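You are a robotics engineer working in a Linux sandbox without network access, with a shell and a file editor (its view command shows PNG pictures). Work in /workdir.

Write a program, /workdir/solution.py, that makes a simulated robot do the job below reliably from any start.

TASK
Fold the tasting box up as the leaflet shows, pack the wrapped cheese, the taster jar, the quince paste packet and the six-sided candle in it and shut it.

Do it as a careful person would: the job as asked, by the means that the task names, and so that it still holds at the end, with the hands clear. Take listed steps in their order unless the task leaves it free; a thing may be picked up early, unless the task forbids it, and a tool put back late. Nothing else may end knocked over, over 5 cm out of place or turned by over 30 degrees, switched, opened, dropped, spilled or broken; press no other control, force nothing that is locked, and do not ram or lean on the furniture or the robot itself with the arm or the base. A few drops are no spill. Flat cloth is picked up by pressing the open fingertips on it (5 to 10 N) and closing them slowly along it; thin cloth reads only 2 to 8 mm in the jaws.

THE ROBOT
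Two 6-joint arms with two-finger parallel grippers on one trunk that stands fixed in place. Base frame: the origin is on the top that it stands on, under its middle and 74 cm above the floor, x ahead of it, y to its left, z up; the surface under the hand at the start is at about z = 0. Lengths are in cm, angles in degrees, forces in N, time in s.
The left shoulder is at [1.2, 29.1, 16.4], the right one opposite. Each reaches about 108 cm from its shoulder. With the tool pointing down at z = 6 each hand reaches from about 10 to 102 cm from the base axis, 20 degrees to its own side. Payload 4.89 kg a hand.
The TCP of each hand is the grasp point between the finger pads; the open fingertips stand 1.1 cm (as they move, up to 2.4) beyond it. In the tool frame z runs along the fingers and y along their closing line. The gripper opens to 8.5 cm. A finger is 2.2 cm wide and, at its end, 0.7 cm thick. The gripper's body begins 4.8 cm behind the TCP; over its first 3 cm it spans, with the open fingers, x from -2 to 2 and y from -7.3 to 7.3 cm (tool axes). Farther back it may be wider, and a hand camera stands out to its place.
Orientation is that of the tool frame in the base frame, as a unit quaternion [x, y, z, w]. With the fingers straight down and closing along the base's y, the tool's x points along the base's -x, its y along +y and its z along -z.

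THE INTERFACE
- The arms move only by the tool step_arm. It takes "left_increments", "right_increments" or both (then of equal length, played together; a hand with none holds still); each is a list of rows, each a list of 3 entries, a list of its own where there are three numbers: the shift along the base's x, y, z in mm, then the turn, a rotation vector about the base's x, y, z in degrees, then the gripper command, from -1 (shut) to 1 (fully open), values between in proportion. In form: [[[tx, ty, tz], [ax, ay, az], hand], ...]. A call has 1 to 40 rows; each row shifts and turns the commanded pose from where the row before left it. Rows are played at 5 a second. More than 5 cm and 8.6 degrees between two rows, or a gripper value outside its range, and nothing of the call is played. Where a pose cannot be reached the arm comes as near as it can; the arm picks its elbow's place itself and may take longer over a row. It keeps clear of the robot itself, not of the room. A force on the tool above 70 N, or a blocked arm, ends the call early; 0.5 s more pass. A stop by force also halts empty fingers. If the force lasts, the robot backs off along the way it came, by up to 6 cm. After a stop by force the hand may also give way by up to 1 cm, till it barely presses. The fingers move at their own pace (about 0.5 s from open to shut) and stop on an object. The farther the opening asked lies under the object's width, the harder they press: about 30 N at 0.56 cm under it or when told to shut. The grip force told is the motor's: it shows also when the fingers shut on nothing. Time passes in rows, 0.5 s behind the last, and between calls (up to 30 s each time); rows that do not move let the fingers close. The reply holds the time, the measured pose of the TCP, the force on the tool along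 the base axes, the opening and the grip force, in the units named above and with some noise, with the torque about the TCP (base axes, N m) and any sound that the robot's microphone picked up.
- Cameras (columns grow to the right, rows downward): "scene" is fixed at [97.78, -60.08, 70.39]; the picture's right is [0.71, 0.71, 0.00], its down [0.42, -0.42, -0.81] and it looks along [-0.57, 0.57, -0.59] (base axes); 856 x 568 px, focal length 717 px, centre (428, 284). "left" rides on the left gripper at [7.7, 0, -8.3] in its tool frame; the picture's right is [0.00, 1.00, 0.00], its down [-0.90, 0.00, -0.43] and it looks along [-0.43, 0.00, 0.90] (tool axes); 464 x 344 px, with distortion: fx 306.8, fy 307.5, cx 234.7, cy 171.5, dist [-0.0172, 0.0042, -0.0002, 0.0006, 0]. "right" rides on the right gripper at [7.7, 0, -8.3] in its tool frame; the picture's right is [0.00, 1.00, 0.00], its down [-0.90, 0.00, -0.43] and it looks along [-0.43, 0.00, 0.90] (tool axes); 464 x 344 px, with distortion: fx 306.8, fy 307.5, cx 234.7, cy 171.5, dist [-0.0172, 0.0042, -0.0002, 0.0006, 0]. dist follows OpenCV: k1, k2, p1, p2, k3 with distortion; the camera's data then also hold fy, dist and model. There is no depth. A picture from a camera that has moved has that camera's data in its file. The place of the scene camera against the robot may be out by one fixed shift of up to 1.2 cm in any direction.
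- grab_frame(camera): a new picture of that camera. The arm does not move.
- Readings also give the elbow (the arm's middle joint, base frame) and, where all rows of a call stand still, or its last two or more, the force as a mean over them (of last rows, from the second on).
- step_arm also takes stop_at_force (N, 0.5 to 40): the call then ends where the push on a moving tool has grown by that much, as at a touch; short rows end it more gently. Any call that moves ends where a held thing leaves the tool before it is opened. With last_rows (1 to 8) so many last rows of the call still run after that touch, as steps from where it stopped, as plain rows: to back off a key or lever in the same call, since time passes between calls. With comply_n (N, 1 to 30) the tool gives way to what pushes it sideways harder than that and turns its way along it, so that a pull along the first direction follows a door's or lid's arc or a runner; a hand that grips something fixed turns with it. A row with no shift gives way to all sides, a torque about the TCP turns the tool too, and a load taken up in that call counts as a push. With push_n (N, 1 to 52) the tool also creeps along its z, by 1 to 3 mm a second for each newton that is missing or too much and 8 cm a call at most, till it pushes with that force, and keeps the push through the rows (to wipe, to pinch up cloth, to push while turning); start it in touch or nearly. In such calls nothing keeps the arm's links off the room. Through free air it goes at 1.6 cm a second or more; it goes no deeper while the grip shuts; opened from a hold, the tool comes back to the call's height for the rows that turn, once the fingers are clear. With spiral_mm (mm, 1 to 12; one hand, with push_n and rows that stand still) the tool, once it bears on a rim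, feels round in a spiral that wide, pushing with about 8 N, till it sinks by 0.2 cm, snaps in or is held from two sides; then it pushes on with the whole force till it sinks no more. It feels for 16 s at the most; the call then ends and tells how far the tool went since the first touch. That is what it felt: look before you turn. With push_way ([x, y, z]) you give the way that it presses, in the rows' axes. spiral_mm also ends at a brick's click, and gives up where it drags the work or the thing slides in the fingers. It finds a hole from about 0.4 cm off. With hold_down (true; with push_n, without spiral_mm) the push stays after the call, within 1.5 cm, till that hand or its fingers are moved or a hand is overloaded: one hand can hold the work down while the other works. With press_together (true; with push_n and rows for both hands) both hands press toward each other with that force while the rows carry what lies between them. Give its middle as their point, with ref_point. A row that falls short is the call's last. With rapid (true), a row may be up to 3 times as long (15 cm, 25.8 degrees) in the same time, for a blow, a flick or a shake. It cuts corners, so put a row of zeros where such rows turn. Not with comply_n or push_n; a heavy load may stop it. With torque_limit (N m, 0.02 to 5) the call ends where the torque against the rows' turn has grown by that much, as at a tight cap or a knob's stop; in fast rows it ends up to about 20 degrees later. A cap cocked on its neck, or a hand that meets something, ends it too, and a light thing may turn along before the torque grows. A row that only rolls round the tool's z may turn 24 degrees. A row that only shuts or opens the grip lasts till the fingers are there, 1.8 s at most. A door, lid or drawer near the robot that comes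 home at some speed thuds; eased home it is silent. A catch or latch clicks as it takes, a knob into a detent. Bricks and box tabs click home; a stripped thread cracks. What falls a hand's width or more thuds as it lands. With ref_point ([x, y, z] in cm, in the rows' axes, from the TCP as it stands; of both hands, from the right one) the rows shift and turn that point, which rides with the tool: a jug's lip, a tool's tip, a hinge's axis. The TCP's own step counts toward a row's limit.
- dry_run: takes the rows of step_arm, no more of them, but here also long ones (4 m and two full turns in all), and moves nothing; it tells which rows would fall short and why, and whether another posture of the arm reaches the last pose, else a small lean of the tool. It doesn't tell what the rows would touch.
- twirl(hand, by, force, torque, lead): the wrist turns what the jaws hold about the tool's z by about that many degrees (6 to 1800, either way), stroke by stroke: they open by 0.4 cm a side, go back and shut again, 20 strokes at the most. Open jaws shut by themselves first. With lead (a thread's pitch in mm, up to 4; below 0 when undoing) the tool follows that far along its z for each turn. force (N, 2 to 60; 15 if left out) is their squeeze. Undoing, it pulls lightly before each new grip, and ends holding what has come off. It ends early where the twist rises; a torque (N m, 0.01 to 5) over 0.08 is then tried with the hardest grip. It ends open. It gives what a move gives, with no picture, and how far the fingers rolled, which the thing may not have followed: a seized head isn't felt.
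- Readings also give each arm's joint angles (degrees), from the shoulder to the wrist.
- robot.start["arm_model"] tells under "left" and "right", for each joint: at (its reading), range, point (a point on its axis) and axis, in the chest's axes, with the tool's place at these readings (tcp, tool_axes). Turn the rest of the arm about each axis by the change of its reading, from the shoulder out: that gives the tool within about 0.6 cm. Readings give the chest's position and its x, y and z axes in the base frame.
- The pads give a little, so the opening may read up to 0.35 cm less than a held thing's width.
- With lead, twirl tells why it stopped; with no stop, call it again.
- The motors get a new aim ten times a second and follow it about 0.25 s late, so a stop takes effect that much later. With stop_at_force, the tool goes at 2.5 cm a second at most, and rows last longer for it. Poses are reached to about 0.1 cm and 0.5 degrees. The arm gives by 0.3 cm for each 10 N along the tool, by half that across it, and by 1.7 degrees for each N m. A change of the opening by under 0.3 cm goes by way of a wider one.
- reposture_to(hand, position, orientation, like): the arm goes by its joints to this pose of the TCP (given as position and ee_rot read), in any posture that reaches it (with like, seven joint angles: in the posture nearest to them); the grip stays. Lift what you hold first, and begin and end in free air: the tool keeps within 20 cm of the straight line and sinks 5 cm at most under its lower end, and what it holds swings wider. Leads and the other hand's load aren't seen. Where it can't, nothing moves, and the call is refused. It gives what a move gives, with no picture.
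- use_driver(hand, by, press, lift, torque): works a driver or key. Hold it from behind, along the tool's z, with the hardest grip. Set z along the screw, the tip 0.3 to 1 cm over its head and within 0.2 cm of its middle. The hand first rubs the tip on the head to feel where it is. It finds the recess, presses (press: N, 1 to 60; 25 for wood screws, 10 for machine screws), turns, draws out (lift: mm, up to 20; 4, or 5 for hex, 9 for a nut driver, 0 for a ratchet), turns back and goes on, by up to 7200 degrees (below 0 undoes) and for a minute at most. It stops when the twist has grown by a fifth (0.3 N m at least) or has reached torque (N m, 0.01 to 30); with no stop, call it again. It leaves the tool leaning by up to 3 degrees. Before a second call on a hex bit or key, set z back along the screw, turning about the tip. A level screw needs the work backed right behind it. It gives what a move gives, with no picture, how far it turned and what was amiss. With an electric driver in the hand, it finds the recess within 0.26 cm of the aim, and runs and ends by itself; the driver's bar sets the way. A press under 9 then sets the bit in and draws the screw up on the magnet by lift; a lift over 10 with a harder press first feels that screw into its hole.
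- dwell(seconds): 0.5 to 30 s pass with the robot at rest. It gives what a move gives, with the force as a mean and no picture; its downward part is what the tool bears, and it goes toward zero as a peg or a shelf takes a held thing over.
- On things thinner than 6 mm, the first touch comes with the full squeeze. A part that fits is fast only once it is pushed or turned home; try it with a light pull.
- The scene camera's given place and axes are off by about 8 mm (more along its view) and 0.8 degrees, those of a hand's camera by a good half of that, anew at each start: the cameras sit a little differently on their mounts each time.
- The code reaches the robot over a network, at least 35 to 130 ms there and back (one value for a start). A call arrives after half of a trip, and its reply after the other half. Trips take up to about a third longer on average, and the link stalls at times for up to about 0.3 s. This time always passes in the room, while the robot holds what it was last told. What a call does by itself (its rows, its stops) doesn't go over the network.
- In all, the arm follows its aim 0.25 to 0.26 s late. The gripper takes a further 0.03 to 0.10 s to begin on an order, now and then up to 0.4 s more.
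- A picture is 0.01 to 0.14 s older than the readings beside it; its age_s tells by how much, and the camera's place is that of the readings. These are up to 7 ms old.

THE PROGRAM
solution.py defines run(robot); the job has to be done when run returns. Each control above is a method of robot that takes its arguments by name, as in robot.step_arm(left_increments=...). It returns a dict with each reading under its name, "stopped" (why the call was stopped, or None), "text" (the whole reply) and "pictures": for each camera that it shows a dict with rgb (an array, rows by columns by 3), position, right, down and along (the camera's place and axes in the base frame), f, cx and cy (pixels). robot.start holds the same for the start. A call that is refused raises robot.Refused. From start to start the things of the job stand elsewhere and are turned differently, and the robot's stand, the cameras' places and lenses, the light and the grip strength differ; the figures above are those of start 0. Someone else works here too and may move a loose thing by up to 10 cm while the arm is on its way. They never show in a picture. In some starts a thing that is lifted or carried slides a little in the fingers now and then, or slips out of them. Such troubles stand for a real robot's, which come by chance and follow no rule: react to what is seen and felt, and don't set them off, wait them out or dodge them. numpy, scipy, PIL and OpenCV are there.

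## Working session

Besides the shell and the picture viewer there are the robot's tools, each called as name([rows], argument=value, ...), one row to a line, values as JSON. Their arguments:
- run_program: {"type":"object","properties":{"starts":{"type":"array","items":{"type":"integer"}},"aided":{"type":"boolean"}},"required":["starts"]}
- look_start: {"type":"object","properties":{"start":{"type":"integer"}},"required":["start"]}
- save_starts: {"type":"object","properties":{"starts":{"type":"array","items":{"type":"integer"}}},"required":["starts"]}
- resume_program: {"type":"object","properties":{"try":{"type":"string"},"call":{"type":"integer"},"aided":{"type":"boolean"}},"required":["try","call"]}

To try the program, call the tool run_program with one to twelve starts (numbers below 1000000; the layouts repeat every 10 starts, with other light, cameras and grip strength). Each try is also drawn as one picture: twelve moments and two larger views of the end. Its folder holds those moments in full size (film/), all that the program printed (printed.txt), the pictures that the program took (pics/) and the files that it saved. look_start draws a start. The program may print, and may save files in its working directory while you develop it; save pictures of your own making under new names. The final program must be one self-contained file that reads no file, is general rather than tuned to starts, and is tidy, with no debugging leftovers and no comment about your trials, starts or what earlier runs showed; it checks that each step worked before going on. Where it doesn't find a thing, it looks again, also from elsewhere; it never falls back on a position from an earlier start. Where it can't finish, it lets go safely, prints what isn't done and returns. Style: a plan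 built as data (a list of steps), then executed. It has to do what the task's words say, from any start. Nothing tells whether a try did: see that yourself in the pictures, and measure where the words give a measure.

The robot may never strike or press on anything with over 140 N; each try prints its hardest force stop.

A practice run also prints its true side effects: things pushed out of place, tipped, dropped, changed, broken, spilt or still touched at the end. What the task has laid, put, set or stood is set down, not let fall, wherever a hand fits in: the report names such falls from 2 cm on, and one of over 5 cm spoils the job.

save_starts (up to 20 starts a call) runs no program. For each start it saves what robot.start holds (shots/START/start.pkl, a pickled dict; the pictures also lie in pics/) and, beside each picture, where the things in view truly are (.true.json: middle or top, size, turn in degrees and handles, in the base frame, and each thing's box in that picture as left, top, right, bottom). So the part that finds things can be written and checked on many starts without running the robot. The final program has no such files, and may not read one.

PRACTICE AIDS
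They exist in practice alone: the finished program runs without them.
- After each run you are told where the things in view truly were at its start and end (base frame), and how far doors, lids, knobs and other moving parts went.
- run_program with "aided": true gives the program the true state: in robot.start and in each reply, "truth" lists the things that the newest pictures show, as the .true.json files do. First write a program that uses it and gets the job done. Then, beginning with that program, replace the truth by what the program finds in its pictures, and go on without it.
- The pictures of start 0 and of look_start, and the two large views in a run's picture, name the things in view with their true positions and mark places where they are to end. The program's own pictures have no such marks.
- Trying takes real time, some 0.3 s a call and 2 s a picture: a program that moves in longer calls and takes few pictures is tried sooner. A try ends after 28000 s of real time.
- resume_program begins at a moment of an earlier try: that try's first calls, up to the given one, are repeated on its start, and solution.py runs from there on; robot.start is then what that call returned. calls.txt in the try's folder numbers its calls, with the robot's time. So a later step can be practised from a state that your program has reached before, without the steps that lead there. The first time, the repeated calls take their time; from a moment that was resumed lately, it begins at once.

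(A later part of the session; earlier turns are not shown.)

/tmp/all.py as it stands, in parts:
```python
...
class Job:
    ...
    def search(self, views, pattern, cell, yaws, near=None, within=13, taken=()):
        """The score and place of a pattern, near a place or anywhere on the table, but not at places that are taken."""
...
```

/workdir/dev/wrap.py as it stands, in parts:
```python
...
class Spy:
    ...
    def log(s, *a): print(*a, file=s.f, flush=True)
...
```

```bash
cd /workdir; cat dev/wrap.py; cat dev/lg.sh; for k in 10 11 12 13 14 15 16 17 18 19; do echo "== $k"; grep -v "^ " runs/050_start$k/printed.txt | cut -c1-200 | head -30; done
```

```text
# ================================================================ DEV WRAPPER
import pickle, time, traceback, inspect
np.set_printoptions(precision=2, suppress=True, linewidth=200)
TN = {'cheese': 'wrapped cheese', 'jar': 'taster jar', 'quince paste': 'quince paste packet', 'candle': 'six-sided candle'}
PN = {n: 'tasting box ' + n.replace('wing', 'lid wing').replace('flap', 'lid flap') for n in PANELS if n != 'base'}
AB = {n: ''.join(w[0] for w in n.split()) if ' ' in n else n for n in PANELS}
def fl(v, d=1): return '(' + ','.join(f'{x:.{d}f}' for x in v) + ')'
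class Spy:
    def __init__(s, robot, n=0):
        s.r, s.start, s.Refused, s.n, s.grabs, s.T, s.job, s.old = robot, robot.start, robot.Refused, n, 0, {}, None, {}
        s.f = open('log.txt', 'w'); s.clock = robot.start.get('clock', 0); s.eat(robot.start)
    def log(s, *a): print(*a, file=s.f, flush=True)
    def eat(s, r):
        s.clock = r.get('clock', s.clock)
        for o in r.get('truth') or []: s.T[o['name']] = dict(o, n=s.n)
    def angles(s, age=1e9): return {n: s.T[t]['now'] for n, t in PN.items() if t in s.T and 'now' in s.T[t] and s.n - s.T[t]['n'] <= age}
    def place(s):
        b = s.T.get('tasting box')
        if not b: return None
        A, B = [(0, 0)], [b['centre'][:2]]
        for n, at in (('front wall', (0, FRONT_Y)), ('back wall', (0, BACK_Y)), ('right side', (SIDE_X, 0)), ('left side', (-SIDE_X, 0))):
            if PN[n] in s.T and s.T[PN[n]]['n'] == b['n'] and 'pivot' in s.T[PN[n]]: A.append(at); B.append(s.T[PN[n]]['pivot'][:2])
        if len(A) < 3: return np.array([*b['centre'][:2], b['yaw']])
        A, B = np.array(A) @ [1, 1j], np.array(B) @ [1, 1j]; z = ((B - B.mean()) * np.conj(A - A.mean())).sum(); z /= abs(z); c = B.mean() - z * A.mean()
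        return np.array([c.real, c.imag, np.degrees(np.angle(z))])
    def grab_frame(s, **k):
        r = s.r.grab_frame(**k); s.n += 1; s.grabs += 1; s.eat(r); return r
    def step_arm(s, **k):
        r = s.r.step_arm(**k); s.n += 1; s.eat(r); P = s.place(); P = np.zeros(3) if P is None else P
        who = [f'{f.function}' for f in inspect.stack(0)[1:8] if f.function not in ('play', 'go', 'shift', 'run', 'do', '<genexpr>')][:2]
        t = f'{s.n} {s.clock:.0f}s {"<".join(who)}'
        for h in HANDS:
            R = Rotation.from_quat(r[h + '_ee_rot']).as_matrix(); w = max(0, r[h + '_grip_width']); F = np.array(r[h + '_ft_force']) @ turn(P[2])
            if h + '_increments' in k: t += f' {h[0].upper()}{len(k[h + "_increments"])} tip{fl(take(P, np.array(r[h + "_position"]) + tip_length(w) * R[:, 2]), 2)} w{w:.2f} F{fl(F, 0)}'
            elif np.abs(F).max() > 3: t += f' {h[0]}F{fl(F, 0)}'
        now = {n: round(a) for n, a in s.angles().items()}; now['at'] = fl(P); now['tilt'] = s.T.get('tasting box', {}).get('tilt')
        for n, tn in {**TN, 'leaflet': 'leaflet'}.items():
            if tn in s.T: now[n] = fl([*s.T[tn]['centre'], s.T[tn]['yaw']]) + (f'tilt{s.T[tn]["tilt"]}' if s.T[tn].get('tilt') else '')
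        t += ' | ' + ' '.join(f'{AB.get(n, n)}={a}' for n, a in now.items() if s.old.get(n, 0) != a); s.old = now
        s.log(t, ('STOP ' + r['stopped'][:110]) if r['stopped'] else '', ' '.join(re.findall(r'heard: (.*)', r['text']) + re.findall(r'row \d+: [^;]*; short by [^;)]*', r['text'])))
        return r
class Dev(Job):
    records = []
    def look(s, *cameras):
        first = s.robot.grabs; views = Job.look(s, *cameras)
        for i, v in enumerate(views): v.tag = (first + i, v.camera, {h: tuple(s.arms.pose(h)) for h in HANDS})
        return views
    def state(s): 
        r = s.room
        return dict(n=s.robot.n, table=r.table, fence=r.fence, leaflet=r.leaflet, place=r.place, angles=dict(r.angles), things=dict(r.things), packed=dict(r.packed), leaflet_home=r.leaflet_home, locked=set(r.locked), fixes=dict(s.fixes))
    def record(s, kind, views, **k):
        s.records.append(dict(kind=kind, views=[v.tag for v in views], state=s.state(), T=dict(s.robot.T), true=(s.robot.place(), s.robot.angles()), **k))
        pickle.dump(s.records, open('records.pkl', 'wb'))
    def measure(s, views, unsure):
        s.record('measure', views, unsure=list(unsure)); t = time.process_time(); ok = Job.measure(s, views, unsure); S, r = s.robot, s.room
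        P, A = S.place(), S.angles(3)
        if P is None: S.log('   SEE', ok, fl(r.place, 2), {AB[n]: round(a) for n, a in r.angles.items()}); return ok
        e = r.place - P; e[2] = wrap(e[2]); bad = {n: r.angles[n] - A[n] for n in r.angles if n in A and abs(r.angles[n] - A[n]) > 4}
        S.log(f'   SEE#{len(s.records) - 1}', ok, 'err', fl(e, 2), ' '.join(f'{AB[n]}:{r.angles[n]:.0f}/{A[n]:.0f}' for n in bad), f'base {r.angles.get("base", 0):.0f} cpu {time.process_time() - t:.1f}')
        if HELP and (not ok or np.abs(e * [1, 1, .3]).max() > .35 or any(abs(b) > 20 and n in unsure for n, b in bad.items())):
            S.log('   HELPED'); r.place = r.place - e; r.angles.update({n: A[n] for n in [*r.angles, *unsure] if n in A}); return True
        return ok
    def find_thing(s, name, views, near=None):
        s.record('thing', views, name=name, near=near); ok = Job.find_thing(s, name, views, near); o = s.robot.T.get(TN[name])
        if o:
            P = np.array([*o['centre'][:2], o['yaw'] + 90 * (name == 'quince paste')]); p = THINGS[name].period; e = s.room.things.get(name, P + 99) - P; e[2] = (e[2] + p / 2) % p - p / 2
            s.robot.log(f'   THING#{len(s.records) - 1}', name, ok, 'err', fl(e, 2))
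            if HELP and np.abs(e * [1, 1, .04 * (p > 15)]).max() > .5: s.robot.log('   HELPED'); s.room.things[name] = P; return True
        return ok
    def find_leaflet(s, views):
        s.record('leaflet', views); ok = Job.find_leaflet(s, views); L = s.room.leaflet
        s.robot.log('   LEAFLET', ok, L is not None and fl(L)); return ok
    def arrange(s, coming):
        s.tries += 1
        if s.tries > 4: raise KeyboardInterrupt
        t = time.process_time(); c = Job.arrange(s, coming); s.robot.log(f'   CHOICE {c.hand} {c.how} {c.score:.1f} cpu {time.process_time() - t:.0f}'); return c
    def retreat(s):
        s.robot.log('   RETREAT', traceback.format_exc().strip().splitlines()[-1]); s.troubles = getattr(s, 'troubles', 0) + 1
        if s.troubles > TROUBLES: raise KeyboardInterrupt
        Job.retreat(s)
    def do(s, coming):
        i = len(PLAN) - len(coming); s.robot.log(f'== {i} {coming[0].name} at call {s.robot.n}'); s.record('step', [], i=i)
        if i >= UPTO: raise KeyboardInterrupt
        s.tries = 0; return Job.do(s, coming)
    def survey(s):
        if not STATE: return Job.survey(s)
        for k, v in STATE.items():
            if k in vars(s.room): setattr(s.room, k, v)
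        s.fixes.update(STATE['fixes']); s.room.set_leaflet(s.room.leaflet)
        if FIRST > 5: s.room.locked = set(RollFront.leaves); s.room.angles.update(RollFront.leaves)
PlainJob, plain_run = Job, run
def run(robot):
    S = Spy(robot, STATE['n'] if STATE else 0); angles = {}
    for step in PLAN: step.prepare(angles); angles = step.after
    job, coming = Dev(S), PLAN[FIRST:]
    try:
        job.survey()
        while coming and job.do(coming): del coming[0]
        if job.room.leaflet_home is not None and not coming: job.move_leaflet(job.room.leaflet_home)
    except KeyboardInterrupt: pass
    except Exception: S.log(traceback.format_exc()); print('EXC')
    S.log('LEFT', len(coming)); print('left', len(coming), 'clock', S.clock)
#!/bin/bash
# lg.sh RUN fromstep [tostep]: log without the travel lines
awk -v a="$2" -v b="${3:-$2}" '/^== /{s=$2} (s>=a && s<=b)' /workdir/runs/$1/log.txt | sed 's/STOP stopped in row \([0-9]*\).*as much as was asked.*/TOUCH\1/; s/ base 0 cpu.*//; s/-0\([,)]\)/0\1/g' | grep -v -E "${X:-^[0-9]+ [0-9]+s travel.*\| *$}" | cut -c1-${W:-190}
== 10
left 0 clock 1019.2
== 11
fold up the back wall: the back wall slips off the fingers
pack the jar: the jar is not in the fingers
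left 0 clock 1276.1
== 12
fold up the front wall: the front wall slips off the fingers
pack the cheese: the cheese cannot be moved to a better place
pack the cheese: the cheese cannot be moved to a better place
pack the cheese: the cheese cannot be moved to a better place
pack the cheese: the cheese cannot be moved to a better place
left 6 clock 837.1
== 13
fold up the left side: it did not stay
fold up the back wall: the box cannot be seen well enough
fold up the back wall: the box cannot be seen well enough
fold up the back wall: the box cannot be seen well enough
fold up the left wing: stopped in row 4 (left hand): the force on the tool passed its limit at 70 N (the readings are from after the stop); the commanded pose is now the measured one
fold up the flap: stopped in row 4 (left hand): the force on the tool passed its limit at 70 N (the readings are from after the stop); the commanded pose is now the measured one
fold up the flap: stopped in row 4 (left hand): the force on the tool passed its limit at 70 N (the readings are from after the stop); the commanded pose is now the measured one
fold up the flap: stopped in row 4 (left hand): the force on the tool passed its limit at 70 N (the readings are from after the stop); the commanded pose is now the measured one
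fold up the flap: stopped in row 3 (left hand): the force on the tool passed its limit at 70 N (the readings are from after the stop); the commanded pose is now the measured one
left 7 clock 1105.9
== 14
fold up the left wing: stopped in row 3 (left hand): the force on the tool passed its limit at 70 N (the readings are from after the stop); the commanded pose is now the measured one
shut the box: there is no way for the arms
left 0 clock 1021.5
== 15
EXC
left 0 clock 1066.9
== 16
fold up the left side: stopped in row 4 (left hand): the force on the tool passed its limit at 70 N (the readings are from after the stop); the commanded pose is now the measured one
roll the inner wall over and click its tabs home: stopped in row 2 (left hand): the force on the tool passed its limit at 70 N (the readings are from after the stop); the commanded pose is now the mea
fold up the back wall: the box cannot be seen well enough
fold up the back wall: the box cannot be seen well enough
left 0 clock 1125.5
== 17
fold up the back wall: stopped in row 4 (left hand): the force on the tool passed its limit at 70 N (the readings are from after the stop); the commanded pose is now the measured one
fold up the back wall: stopped in row 4 (left hand): the force on the tool passed its limit at 70 N (the readings are from after the stop); the commanded pose is now the measured one
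fold up the back wall: stopped in row 4 (left hand): the force on the tool passed its limit at 70 N (the readings are from after the stop); the commanded pose is now the measured one
fold up the back wall: stopped in row 4 (left hand): the force on the tool passed its limit at 70 N (the readings are from after the stop); the commanded pose is now the measured one
left 10 clock 696.0
== 18
fold up the right wing: stopped in row 4 (right hand): the force on the tool passed its limit at 70 N (the readings are from after the stop); the commanded pose is now the measured one
pack the quince paste: the quince paste is not in the fingers
fold the lid forward: it did not stay
left 0 clock 1323.0
== 19
left 0 clock 973.3
```

```bash
cd /workdir; for k in 13 14 16 17 18; do echo "== $k"; grep -B4 -A1 "70 N" runs/050_start$k/log.txt | grep -v RETREAT | cut -c1-210 | sed 's/STOP stopped in row/STOP/; s/(left hand): the force.*//' | head -42; done
```

```text
== 13
514 897s feel_table<work L2 tip(-14.79,25.09,0.02) w0.00 F(-0,-0,0) rF(-2,-2,47) |   
515 899s bear_on<work L6 tip(-14.28,25.16,0.03) w0.00 F(-20,-4,6) rF(-2,-3,47) |   
516 901s bear_on<work L4 tip(-14.28,25.16,0.02) w0.00 F(-13,-3,5) rF(-1,-2,48) |   
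517 903s work L10 tip(-13.94,25.09,1.85) w0.00 F(-13,-3,-0) rF(-1,-2,48) | lw=24 at=(23.9,-15.8,-3.8)  
518 905s work L4 tip(-14.89,25.21,0.00) w0.00 F(-0,0,-0) rF(-0,-1,4) | bw=3 lw=6 at=(23.8,-15.9,-3.8) tilt=3 STOP 4 
519 906s retreat<retreat L2 tip(-14.89,25.22,0.00) w0.00 F(1,0,1) rF(0,-0,4) |   
--
568 978s touch<feel_table L6 tip(0.17,39.41,0.02) w0.00 F(-0,0,0) rF(0,-0,46) |  STOP 6 
569 979s feel_table<work L2 tip(0.18,39.41,0.02) w0.00 F(0,-0,2) rF(-0,-0,46) |   
570 981s bear_on<work L6 tip(0.08,38.79,0.03) w0.00 F(-0,16,4) rF(-1,-0,46) |   
571 984s work L10 tip(0.20,38.44,1.83) w0.00 F(-2,18,3) rF(-0,-2,47) | flap=24 at=(23.8,-16.0,-3.5)  
572 985s work L4 tip(0.20,39.58,0.01) w0.00 F(0,-0,0) | bw=1 flap=6 at=(23.8,-16.2,-3.6) tilt=1 STOP 4 
573 986s retreat<retreat L2 tip(0.20,39.57,0.01) w0.00 F(-1,0,0) rF(0,0,4) |   
--
   SEE#83 True err (0.03,0.09,0.11) flap:11/6 base 1 cpu 0.2
592 1012s work L8 tip(-0.01,39.62,0.77) w0.00 F(0,1,-0) rF(-1,-2,46) |   
593 1014s touch<feel_table L6 tip(-0.07,39.61,0.05) w0.00 F(-1,-1,-0) rF(-2,-2,47) |  STOP 6 
594 1015s feel_table<work L2 tip(-0.01,39.53,-0.01) w0.00 F(-0,-0,2) rF(-1,-3,46) |   
595 1016s bear_on<work L6 tip(0.13,38.96,-0.01) w0.00 F(1,-1,0) rF(0,-1,5) | bw=0 at=(23.7,-16.3,-3.7) tilt=0 STOP 4 
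596 1017s retreat<retreat L2 tip(0.12,38.96,-0.01) w0.00 F(-1,0,1) rF(-1,-1,5) |   
--
   SEE#88 True err (0.03,0.02,-0.02)  base 2 cpu 0.2
630 1072s work L8 tip(0.02,39.63,0.69) w0.00 F(0,-0,-0) rF(-3,-2,50) | lbe=90  
631 1074s touch<feel_table L6 tip(0.14,39.54,0.02) w0.00 F(0,1,0) rF(-3,-1,50) |  STOP 6 
632 1075s feel_table<work L2 tip(0.03,39.46,0.01) w0.00 F(1,1,2) rF(-3,-3,50) |   
633 1076s bear_on<work L6 tip(-0.04,38.99,0.02) w0.00 F(0,0,-1) rF(-1,-0,6) | bw=0 flap=5 at=(21.8,-22.4,-3.3) tilt=0 STOP 4 
634 1077s retreat<retreat L2 tip(-0.04,38.99,0.03) w0.00 F(0,0,0) rF(-1,-0,5) |   
--
655 1099s feel_table<work L2 tip(0.03,39.54,0.01) w0.00 F(-0,-0,-0) rF(-3,-2,50) |   
656 1101s bear_on<work L6 tip(-0.06,38.81,0.00) w0.00 F(-2,13,3) rF(-2,-2,49) |   
657 1103s work L10 tip(-0.02,38.30,1.84) w0.00 F(-3,13,3) rF(-3,-4,49) | flap=29  
658 1105s work L4 tip(0.01,39.37,0.05) w0.00 F(-1,-0,0) rF(-2,-3,50) | flap=10  
659 1106s work L5 tip(0.14,39.05,0.04) w0.00 F(0,0,0) rF(0,-0,5) | at=(21.8,-22.5,-3.2) STOP 3 
LEFT 7
== 14
   SEE#53 True err (0.07,0.07,-0.03)  base 5 cpu 0.3
364 630s work L8 tip(-14.95,25.16,0.74) w0.00 F(0,-0,0) rF(-1,-1,48) |   
365 632s touch<feel_table L6 tip(-14.93,25.09,0.02) w0.00 F(1,-1,0) rF(-1,-2,46) |  STOP 6 
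366 632s feel_table<work L2 tip(-14.99,25.11,0.01) w0.00 F(1,-0,3) rF(-1,-0,48) |   
367 634s bear_on<work L6 tip(-14.54,25.25,-0.01) w0.00 F(1,-0,1) rF(1,0,5) | bw=3 at=(31.6,-11.2,1.0) tilt=3 STOP 3 
368 635s retreat<retreat L2 tip(-14.54,25.24,-0.01) w0.00 F(1,-0,-1) rF(1,0,5) |   
== 16
92 186s touch<feel_table L6 tip(-16.18,0.03,0.03) w0.01 F(0,-0,-0) rF(-2,-1,50) |  STOP 6 
93 187s feel_table<work L2 tip(-16.17,0.02,0.03) w0.01 F(-1,1,3) rF(-2,0,49) |   
94 189s bear_on<work L6 tip(-15.51,0.05,0.05) w0.01 F(-16,1,6) rF(-2,-1,48) | at=(32.7,4.1,-1.2)  
95 192s work L10 tip(-15.15,0.10,2.08) w0.01 F(-15,2,0) rF(0,-2,46) | ls=22 at=(32.8,4.1,-1.4)  
96 193s work L4 tip(-16.23,-0.07,-0.01) w0.01 F(-2,4,9) rF(-0,-1,4) | ls=5 at=(32.8,4.1,-1.5) STOP 4 
97 194s retreat<retreat L2 tip(-16.23,-0.06,-0.01) w0.01 F(0,-1,1) rF(-0,-0,4) |   
--
218 393s draw_in<work lF(-3,1,47) R4 tip(-2.48,-8.89,2.26) w1.89 F(2,10,-4) | wt=89 iw=75  
219 395s draw_in<work lF(-3,1,47) R4 tip(-2.48,-9.27,2.44) w1.09 F(4,-5,-2) | fw=90 wt=69 iw=108  
220 396s draw_in<work lF(-4,1,47) R4 tip(-2.49,-9.34,2.47) w0.90 F(3,-3,-11) | wt=71 iw=109 at=(32.6,4.4,-2.6)  
221 398s draw_in<work lF(-3,1,49) R4 tip(-2.47,-9.32,2.65) w0.90 F(-1,-2,-18) | wt=70 iw=110 bw=1 tilt=1  
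222 399s draw_in<work lF(-0,0,4) R4 tip(-2.24,-9.33,2.84) w0.99 F(-0,-1,2) | iw=109 bw=0 at=(32.6,4.5,-2.7) tilt=0 STOP 2 
223 400s retreat<retreat lF(-1,1,5) R2 tip(-2.28,-9.43,2.68) w2.48 F(-0,-1,-0) |   
== 17
   SEE#47 True err (0.14,0.20,0.27)  base -1 cpu 0.2
325 551s lift<work L10 tip(-15.12,28.91,0.83) w0.00 F(-0,1,0) rF(-1,1,46) |   
326 553s touch<feel_table L6 tip(-15.06,28.87,0.00) w0.00 F(-0,-0,1) rF(-0,-1,46) |  STOP 6 
327 554s feel_table<lift L2 tip(-15.20,28.74,0.03) w0.00 F(1,1,3) rF(-3,-0,50) |   
328 555s lift<work L4 tip(-14.73,28.71,0.02) w0.00 F(0,-1,0) rF(0,0,3) |  STOP 4 
329 556s retreat<retreat L2 tip(-14.73,28.70,0.01) w0.00 F(-1,-0,0) rF(-1,1,3) |   
--
   SEE#50 True err (0.12,0.12,0.13)  base 0 cpu 0.2
348 580s lift<work L9 tip(-15.19,28.73,0.77) w0.00 F(-1,0,0) rF(-2,-0,46) |   
349 582s touch<feel_table L6 tip(-15.08,28.66,0.00) w0.00 F(-0,-0,-0) rF(-2,-0,47) |  STOP 6 
350 583s feel_table<lift L2 tip(-15.10,28.69,0.00) w0.00 F(1,-1,2) rF(-4,-0,46) |   
351 584s lift<work L4 tip(-14.24,28.79,0.03) w0.00 F(-1,-0,-0) rF(1,-0,3) | lw=0 at=(31.4,-12.9,0.9) STOP 4 
352 585s retreat<retreat L2 tip(-14.24,28.79,0.00) w0.00 F(-1,-0,1) |   
--
   SEE#56 True err (0.07,0.06,0.01)  base 1 cpu 0.2
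397 656s lift<work L10 tip(-15.01,28.78,0.67) w0.01 F(0,-0,0) rF(-1,1,47) | at=(28.0,-15.8,0.3)  
398 657s touch<feel_table L6 tip(-15.05,28.76,0.01) w0.01 F(0,-0,1) rF(-1,0,48) |  STOP 6 
399 658s feel_table<lift L2 tip(-15.09,28.72,0.01) w0.01 F(1,2,4) rF(-1,0,48) |   
400 660s lift<work L4 tip(-14.65,28.78,0.09) w0.01 F(-1,-1,1) rF(-1,-1,5) | bw=0 lid=0 at=(27.9,-15.8,0.3) STOP 4 
401 660s retreat<retreat L2 tip(-14.63,28.77,0.00) w0.01 F(0,1,0) rF(1,1,4) |   
--
   SEE#59 True err (0.00,0.10,-0.09)  base 1 cpu 0.2
420 684s lift<work L8 tip(-15.15,28.78,0.73) w0.01 F(0,1,-1) rF(-3,-1,50) |   
421 686s touch<feel_table L6 tip(-15.14,28.81,0.02) w0.01 F(-0,0,0) rF(-3,-0,49) |  STOP 6 
422 687s feel_table<lift L2 tip(-15.07,28.75,-0.01) w0.01 F(-1,0,3) rF(-3,-1,48) |   
423 688s lift<work L4 tip(-14.30,28.76,0.01) w0.01 F(-1,0,2) rF(1,-1,7) | at=(27.9,-15.9,0.3) STOP 4 
424 689s retreat<retreat L2 tip(-14.30,28.75,0.03) w0.01 F(-0,-0,1) rF(1,-1,6) |   
== 18
   SEE#61 True err (0.08,0.06,0.04)  base 6 cpu 0.3
422 741s work lF(1,-3,47) R8 tip(15.05,25.06,0.76) w0.00 F(1,1,-0) |   
423 743s touch<feel_table lF(1,-2,46) R6 tip(14.92,25.02,0.00) w0.00 F(-1,-0,2) |  STOP 6 (right hand): the force on the tool changed by as much as was asked; the commanded pose now l 
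424 744s feel_table<work lF(1,-3,47) R2 tip(14.98,25.01,0.00) w0.00 F(-1,0,2) |   
425 745s bear_on<work lF(0,-1,5) R6 tip(14.33,25.05,0.01) w0.00 F(0,1,0) | bw=3 at=(28.8,-2.2,-134.7) tilt=3 STOP 4 (right hand): the force on the tool passed its limit at 70 N (the readings are 
426 746s retreat<retreat lF(-0,-0,4) R2 tip(14.33,25.04,0.00) w0.00 F(0,-0,0) |   
```

```bash
cd /workdir; cat > dev/spk.py <<'E'
import re, glob, numpy as np, sys
rows=[]
for d in sorted(glob.glob('runs/04[4-9]_*')+glob.glob('runs/05*')):
    try: L=open(d+'/log.txt').read().splitlines()
    except: continue
    at=None; step=''
    for i,l in enumerate(L):
        if l.startswith('=='): step=l[3:28]
        m=re.search(r' at=\(([^)]*)\)',l)
        if m: at=np.array(eval(m[1]))
        m=re.search(r'feel_table<(work|lift).* ([LR])2 tip\(([^)]*)\) w\S+ F\(([^)]*)\)',l)
        if m and at is not None:
            t=np.array(eval(m[3])); a=np.radians(at[2]); R=np.array([[np.cos(a),-np.sin(a)],[np.sin(a),np.cos(a)]])
            p=at[:2]+R@t[:2]; sh=np.array([6,42 if m[2]=='L' else -42]); r=np.linalg.norm(p-sh)
            inward=R@(np.array([0,-1]) if 'flap' in step else np.array([-np.sign(t[0]),0]))
            rad=inward@(p-sh)/r
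            sp=[j for j in range(1,8) if i+j<len(L) and '70 N' in L[i+j] and 'RETREAT' not in L[i+j]]
            rows.append((r,d[5:],step,m[2],p.round(0),round(rad,1),eval(m[4])[2],sp))
for x in sorted(rows,key=lambda x:x[0]):
    if x[0]<48 or x[-1]: print(round(x[0]),*x[1:])
print(len(rows), sum(x[0]>=48 for x in rows))
E
python3 dev/spk.py
```

```text
27 049_start6 10 fold up the left wing  L [16. 17.] 0.4 2 [1]
27 049_start6 10 fold up the left wing  L [16. 17.] 0.4 2 [1]
28 050_start13 11 fold up the flap at ca L [26. 23.] 0.6 2 [1]
28 050_start13 11 fold up the flap at ca L [27. 23.] 0.6 2 [3]
28 050_start18 4 fold up the front wall  L [27. 24.] -0.7 2 []
28 050_start17 8 fold up the back wall a L [16. 16.] 0.3 3 [1]
28 050_start17 8 fold up the back wall a L [16. 16.] 0.3 1 []
28 050_start17 8 fold up the back wall a L [16. 16.] 0.3 2 [1]
29 050_start14 11 fold up the flap at ca L [31. 28.] 0.5 0 []
29 050_start12 10 fold up the left wing  L [22. 18.] 0.6 2 []
29 049_start4 10 fold up the left wing  L [16. 15.] 0.4 3 []
29 049_start4 11 fold up the flap at ca L [32. 28.] 0.4 3 []
29 050_start12 9 fold up the right wing  L [32. 28.] -0.4 4 []
29 050_start18 0 fold up the right side  L [ 7. 13.] 0.0 3 []
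30 050_start17 8 fold up the back wall a L [13. 13.] 0.2 3 [1]
30 050_start17 8 fold up the back wall a L [13. 13.] 0.2 3 []
30 050_start17 8 fold up the back wall a L [13. 13.] 0.2 4 [1]
30 050_start14 10 fold up the left wing  L [16. 14.] 0.3 3 [1]
31 050_start12 8 fold up the back wall a L [ 6. 11.] -0.7 4 []
31 050_start13 11 fold up the flap at ca L [24. 17.] 0.8 0 [4]
31 050_start13 11 fold up the flap at ca L [24. 17.] 0.8 2 [1]
31 050_start12 8 fold up the back wall a L [ 5. 11.] -0.7 3 []
31 050_start16 11 fold up the flap at ca L [30. 23.] 0.6 3 []
31 050_start11 10 fold up the left wing  L [34. 28.] 1.0 3 []
32 050_start16 8 fold up the back wall a L [15. 11.] 0.2 0 []
32 050_start16 8 fold up the back wall a L [14. 11.] 0.2 3 []
32 050_start18 9 fold up the right wing  R [ 36. -31.] 0.9 2 [1]
32 050_start13 10 fold up the left wing  L [11. 10.] 0.2 3 []
32 050_start16 8 fold up the back wall a L [14. 11.] 0.2 3 []
32 050_start13 10 fold up the left wing  L [11. 10.] 0.2 0 [4]
32 050_start18 9 fold up the right wing  R [ 36. -30.] 0.9 1 []
33 050_start12 11 fold up the flap at ca L [37. 33.] 0.3 3 []
34 049_start4 1 fold up the left side a R [ 18. -11.] 0.9 3 []
34 050_start13 1 fold up the left side a L [11.  8.] 0.3 2 []
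34 050_start13 1 fold up the left side a L [11.  8.] 0.3 2 []
35 050_start12 1 fold up the left side a R [ 23. -12.] 0.9 1 []
36 050_start16 10 fold up the left wing  L [16.  8.] 0.2 3 []
37 050_start11 8 fold up the back wall a L [43. 44.] 0.9 2 []
37 050_start11 8 fold up the back wall a L [43. 44.] 0.9 2 []
37 049_start5 4 fold up the front wall  R [ 39. -25.] 0.9 3 []
37 050_start15 4 fold up the front wall  R [ 39. -25.] 0.9 2 []
37 050_start11 8 fold up the back wall a L [43. 44.] 0.9 3 []
38 050_start11 8 fold up the back wall a L [44. 44.] 0.9 0 []
38 050_start11 8 fold up the back wall a L [44. 44.] 0.9 2 []
38 050_start14 1 fold up the left side a L [15.  5.] 0.3 0 []
39 049_start4 8 fold up the back wall a L [43. 31.] -0.9 0 []
39 050_start16 1 fold up the left side a L [17.  4.] 0.3 3 [3]
39 049_start6 1 fold up the left side a L [16.  4.] 0.3 2 []
39 049_start4 8 fold up the back wall a L [43. 30.] -0.9 0 []
39 050_start12 4 fold up the front wall  R [ 40. -22.] 1.0 2 []
39 049_start4 9 fold up the right wing  L [42. 27.] -0.9 0 []
40 050_start13 4 fold up the front wall  R [ 39. -19.] -0.8 0 []
41 050_start15 10 fold up the left wing  L [41. 22.] 1.0 2 []
41 047_start5 10 fold up the left wing  L [41. 21.] 1.0 1 []
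42 050_start18 8 fold up the back wall a R [ 45. -27.] -0.9 3 []
43 049_start5 10 fold up the left wing  L [42. 19.] 1.0 1 []
43 050_start14 4 fold up the front wall  R [ 40. -16.] -0.7 0 []
43 050_start18 1 fold up the left side a L [38. 13.] -0.7 2 []
43 050_start12 0 fold up the right side  L [41. 17.] -0.4 2 []
44 046_start5 10 fold up the left wing  L [43. 19.] 1.0 1 []
44 049_start6 8 fold up the back wall a L [49. 32.] -1.0 -1 []
45 049_start6 9 fold up the right wing  L [48. 28.] -1.0 0 []
45 049_start6 4 fold up the front wall  R [ 43. -16.] -0.8 0 []
45 050_start11 1 fold up the left side a R [31. -4.] 0.6 2 []
46 049_start4 0 fold up the right side  L [36.  8.] -0.3 3 []
46 050_start14 0 fold up the right side  L [36.  8.] -0.3 4 []
46 050_start16 4 fold up the front wall  R [ 43. -15.] -0.8 0 []
46 050_start13 0 fold up the right side  R [33. -5.] -0.2 3 []
46 050_start11 11 fold up the flap at ca L [52. 37.] -0.2 1 []
47 050_start19 10 fold up the left wing  L [34.  5.] 0.8 2 []
47 050_start13 8 fold up the back wall a L [42. 11.] -0.8 0 []
48 050_start14 8 fold up the back wall a L [47. 18.] -0.9 0 []
48 050_start16 1 fold up the left side a R [17.  5.] 0.2 3 []
124 51
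```

```bash
cd /workdir; W=170 bash dev/lg.sh 050_start13 8 | head -60; echo; W=170 bash dev/lg.sh 050_start16 8 | head -50; ls runs/050_start17; tail -3 runs/050_start17/calls.txt | cut -c1-300
```

```text
== 8 fold up the back wall at call 347
   CHOICE left (1, -1) 2.2 cpu 0
   SEE#51 True err (0.11,-0.05,-0.25) 
353 633s hold_down<start R4 tip(0.03,-1.00,1.78) w0.00 F(0,0,0) |   
354 635s touch<hold_down R13 tip(0.05,-0.79,0.52) w0.00 F(1,0,0) |  TOUCH9
355 637s press<hold_down R6 tip(0.05,-0.80,0.42) w0.00 F(-3,2,46) |   
   SEE#52 False err (0.11,-0.05,-0.25) 
   RETREAT <run_path>.Trouble: the box cannot be seen well enough
359 639s retreat<retreat L2 tip(15.52,28.67,20.15) w0.00 F(-1,1,0) rF(-2,1,46) |   
360 640s back_off<retreat L5 tip(15.42,28.72,26.12) w0.00 F(1,-1,0) rF(-3,0,46) |   
362 643s back_off<let_go R5 tip(-0.24,-1.09,5.66) w0.00 F(-1,0,0) | at=(25.5,-3.5,-12.7)  
   SEE#53 True err (0.28,-0.08,0.25)  base 1 cpu 0.2
   CHOICE left (1, -1) 2.2 cpu 0
   SEE#54 True err (0.23,-0.03,0.11)  base 1 cpu 0.2
372 651s hold_down<start R4 tip(0.21,-1.17,1.59) w0.00 F(0,0,0) |   
373 653s touch<hold_down R13 tip(0.30,-1.00,0.55) w0.00 F(0,1,1) |  TOUCH8
374 655s press<hold_down R6 tip(0.29,-0.99,0.42) w0.00 F(1,-3,47) |   
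   SEE#55 False err (0.23,-0.03,0.11)  base 1 cpu 0.2
   RETREAT <run_path>.Trouble: the box cannot be seen well enough
378 656s retreat<retreat L2 tip(15.78,28.54,20.21) w0.00 F(0,1,0) rF(0,-2,47) |   
379 658s back_off<retreat L4 tip(15.83,28.55,26.17) w0.00 F(0,0,1) rF(0,-2,47) |   
381 661s back_off<let_go R5 tip(-0.16,-1.36,5.72) w0.00 F(0,0,0) | at=(25.5,-3.6,-12.6)  
   SEE#56 True err (0.26,-0.04,0.09)  base 1 cpu 0.2
   THING#57 jar True err (0.12,-0.03,-1.00)
388 672s carry<park R4 tip(-7.22,-23.51,7.82) w6.85 F(0,0,0) |   
389 676s carry<park R14 tip(-7.19,-23.52,1.84) w6.85 F(1,0,-1) |   
390 678s carry<park R5 tip(-7.26,-23.77,1.47) w4.71 F(-1,0,0) | jar=(13.4,-24.9,1.6,-133.0)  
391 679s carry<park R4 tip(-7.29,-23.78,9.48) w4.71 F(-1,1,-1) | jar=(13.3,-24.9,9.6,-133.0)  
392 687s travel<carry R35 tip(-46.91,-40.87,9.47) w4.71 F(0,0,-1) | at=(25.5,-3.6,-13.0) jar=(-29.7,-32.9,9.1,-12.0)  
393 690s set_down<carry R13 tip(-47.12,-41.04,3.15) w4.71 F(-1,0,-1) | jar=(-30.0,-33.0,2.8,-12.0)  
394 693s touch<set_down R13 tip(-47.06,-41.15,1.93) w4.71 F(0,0,0) | jar=(-29.9,-33.1,1.6,-12.0) TOUCH9
395 694s carry<park R4 tip(-47.18,-41.18,2.10) w5.85 F(0,0,0) |   
396 696s back_off<carry R5 tip(-47.09,-41.08,10.13) w5.85 F(0,0,0) |   
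397 706s travel<bring R40 tip(4.72,-5.01,19.47) w2.44 F(0,-1,0) | at=(25.5,-3.6,-12.6)  
   SEE#58 True err (0.26,-0.28,-0.13)  base 2 cpu 0.1
403 710s drag<stroke R6 tip(9.71,-5.15,3.42) w2.44 F(0,0,1) |   
404 712s drag<stroke R5 tip(9.11,-5.19,3.41) w0.29 F(1,0,0) | at=(26.1,-3.7,-12.6) tilt=1  
405 719s drag<stroke R29 tip(9.11,-5.20,3.53) w0.29 F(0,0,-1) | at=(24.1,-15.8,-5.0)  
406 720s drag<stroke R3 tip(9.09,-5.19,3.53) w2.40 F(0,1,0) | tilt=0  
407 722s back_off<let_go R5 tip(8.86,-5.26,10.54) w2.40 F(-1,1,-1) |   
   SEE#59 True err (0.11,-0.04,-0.24)  base -0 cpu 0.2
   CHOICE left (1, -1) 2.3 cpu 5
   SEE#60 True err (0.16,-0.03,-0.20)  base 1 cpu 0.2
417 732s hold_down<start R4 tip(0.16,-0.91,1.82) w0.01 F(-1,0,0) |   
418 734s touch<hold_down R13 tip(0.19,-0.99,0.54) w0.01 F(0,1,1) | at=(24.1,-15.8,-5.2) TOUCH9
419 736s press<hold_down R6 tip(0.21,-1.03,0.45) w0.01 F(-1,0,45) |   
   SEE#61 False err (0.14,-0.03,-0.05)  base 1 cpu 0.1
   RETREAT <run_path>.Trouble: the box cannot be seen well enough
423 738s retreat<retreat L2 tip(15.31,28.56,19.95) w0.00 F(0,1,-1) rF(-2,0,46) |   
424 739s back_off<retreat L4 tip(15.27,28.57,25.97) w0.00 F(0,0,0) rF(-3,0,46) |   
426 742s back_off<let_go R5 tip(-0.14,-1.14,5.93) w0.01 F(0,0,0) | at=(24.0,-15.9,-5.2)  
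   SEE#62 True err (0.22,-0.03,0.01)  base 1 cpu 0.1
   CHOICE left (1, 1) 2.3 cpu 0
   SEE#63 True err (0.20,-0.00,0.00)  base 1 cpu 0.2
436 755s hold_down<start R4 tip(0.10,-0.88,1.68) w0.01 F(1,1,0) |   
437 758s touch<hold_down R13 tip(0.15,-0.96,0.53) w0.01 F(1,0,0) |  TOUCH8
438 759s press<hold_down R6 tip(0.15,-0.97,0.45) w0.01 F(-3,-1,46) |   
   SEE#64 True err (0.15,0.01,0.01) 
442 762s lift<work L8 tip(15.17,28.77,0.60) w0.00 F(0,0,0) rF(-3,-1,50) |   
443 764s touch<feel_table L6 tip(15.20,28.72,-0.35) w0.00 F(0,0,0) rF(-3,-1,49) |   

== 8 fold up the back wall at call 316
   CHOICE left (1, -1) 2.1 cpu 0
   SEE#48 True err (0.25,0.03,0.38) wt:90/85 iw:90/94
322 556s hold_down<start R4 tip(0.11,-0.90,1.63) w0.00 F(-1,0,0) |   
323 558s touch<hold_down R13 tip(0.10,-0.74,0.51) w0.00 F(0,0,0) |  TOUCH9
324 560s press<hold_down R6 tip(0.11,-0.72,0.45) w0.00 F(-2,0,46) |   
   SEE#49 False err (0.25,0.03,0.38) wt:90/85 iw:90/94
   RETREAT <run_path>.Trouble: the box cannot be seen well enough
328 561s retreat<retreat L2 tip(15.52,28.81,19.87) w0.00 F(0,0,0) rF(-2,0,45) |   
329 563s back_off<retreat L4 tip(15.52,28.89,25.85) w0.00 F(0,-1,0) rF(-1,0,45) |   
331 566s back_off<let_go R5 tip(-0.37,-0.94,5.59) w0.00 F(0,0,0) | at=(31.0,1.3,4.0)  
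   SEE#50 True err (0.26,0.06,0.25) wt:90/85 iw:90/94
   CHOICE left (1, -1) 2.1 cpu 0
   SEE#51 True err (0.32,0.07,0.33) wt:90/85 iw:90/94
341 574s hold_down<start R4 tip(0.24,-0.96,1.65) w0.00 F(0,1,0) |   
342 576s touch<hold_down R13 tip(0.26,-0.92,0.54) w0.00 F(0,0,1) |  TOUCH8
343 578s press<hold_down R6 tip(0.28,-0.94,0.44) w0.00 F(-3,-1,49) |   
   SEE#52 False err (0.32,0.07,0.33) wt:90/85 iw:90/94
   RETREAT <run_path>.Trouble: the box cannot be seen well enough
347 580s retreat<retreat L2 tip(15.43,28.75,19.79) w0.00 F(1,0,1) rF(-2,-1,48) |   
348 581s back_off<retreat L5 tip(15.47,28.67,25.76) w0.00 F(0,0,0) rF(-3,-1,48) |   
349 583s travel<let_go L5 tip(15.47,28.64,35.70) w0.00 F(0,0,0) rF(-3,-1,47) | at=(31.1,1.3,4.0)  
350 585s back_off<let_go R5 tip(-0.16,-1.24,5.62) w0.00 F(0,-1,0) | at=(31.0,1.2,4.0)  
   SEE#53 True err (0.30,0.08,0.20) wt:90/85 iw:90/94
   THING#54 cheese True err (0.10,0.00,0.00)
357 598s carry<park R5 tip(0.14,-23.79,7.27) w7.23 F(0,-1,0) |   
358 601s carry<park R13 tip(0.14,-23.81,1.45) w7.23 F(0,0,0) |   
359 603s carry<park R5 tip(0.14,-23.81,0.98) w5.17 F(-1,0,2) | cheese=(32.7,-22.6,1.4,179.0)  
360 605s carry<park R4 tip(0.12,-23.90,8.87) w5.17 F(-1,0,-1) | cheese=(32.7,-22.7,9.3,179.0)  
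361 608s travel<carry R11 tip(-25.80,-11.65,8.89) w5.17 F(0,1,0) | cheese=(6.1,-12.3,9.3,-151.0)  
362 611s set_down<carry R13 tip(-25.93,-11.34,2.68) w5.17 F(0,0,-1) | cheese=(5.9,-12.0,3.1,-151.0)  
363 613s touch<set_down R13 tip(-25.93,-11.25,0.99) w5.17 F(0,0,0) | cheese=(5.9,-11.9,1.4,-151.0) TOUCH10
364 615s carry<park R4 tip(-25.93,-11.25,1.22) w6.24 F(0,-1,0) |   
365 617s back_off<carry R5 tip(-25.93,-11.29,9.13) w6.24 F(0,0,1) |   
   SEE#55 True err (0.24,0.06,-0.06) wt:90/85 iw:90/94
371 625s drag<stroke L6 tip(9.31,0.04,3.37) w2.40 F(1,0,0) |   
372 627s drag<stroke L5 tip(9.11,-0.00,3.36) w0.30 F(0,0,0) | at=(31.2,1.2,4.1)  
373 634s drag<stroke L29 tip(9.10,0.01,3.37) w0.30 F(1,0,0) | at=(31.1,-16.8,4.0)  
374 635s drag<stroke L3 tip(9.10,0.01,3.37) w2.42 F(0,0,0) |   
375 637s back_off<let_go L5 tip(9.21,-0.07,10.37) w2.42 F(0,-1,0) |   
   SEE#56 True err (0.20,0.06,0.02) wt:90/85 iw:90/94
   CHOICE left (-1, 1) 4.0 cpu 5
   SEE#57 True err (0.12,0.06,-0.07) wt:90/85 iw:90/94 base -1 cpu 0.2
385 650s hold_down<start R4 tip(-0.10,-0.97,1.83) w0.04 F(0,0,0) |   
386 652s touch<hold_down R13 tip(-0.17,-1.01,0.54) w0.04 F(0,1,1) |  TOUCH8
387 654s press<hold_down R6 tip(-0.16,-0.98,0.45) w0.04 F(-3,1,47) |   
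   SEE#58 True err (0.08,0.04,-0.17) wt:90/85 iw:90/94 base -0 cpu 0.2
391 657s lift<work L8 tip(-15.01,28.76,0.67) w0.01 F(1,0,1) rF(-3,3,47) |   
392 658s touch<feel_table L6 tip(-14.98,28.72,0.01) w0.01 F(0,0,0) rF(-3,2,48) |  TOUCH6
393 659s feel_table<lift L2 tip(-14.97,28.72,0.01) w0.01 F(-1,1,3) rF(-3,2,46) |   
calls.txt
film
film.png
log.txt
pics
printed.txt
records.pkl
solution.py
429 696.1 s grab_frame
430 696.1 s grab_frame
431 696.2 s grab_frame
```

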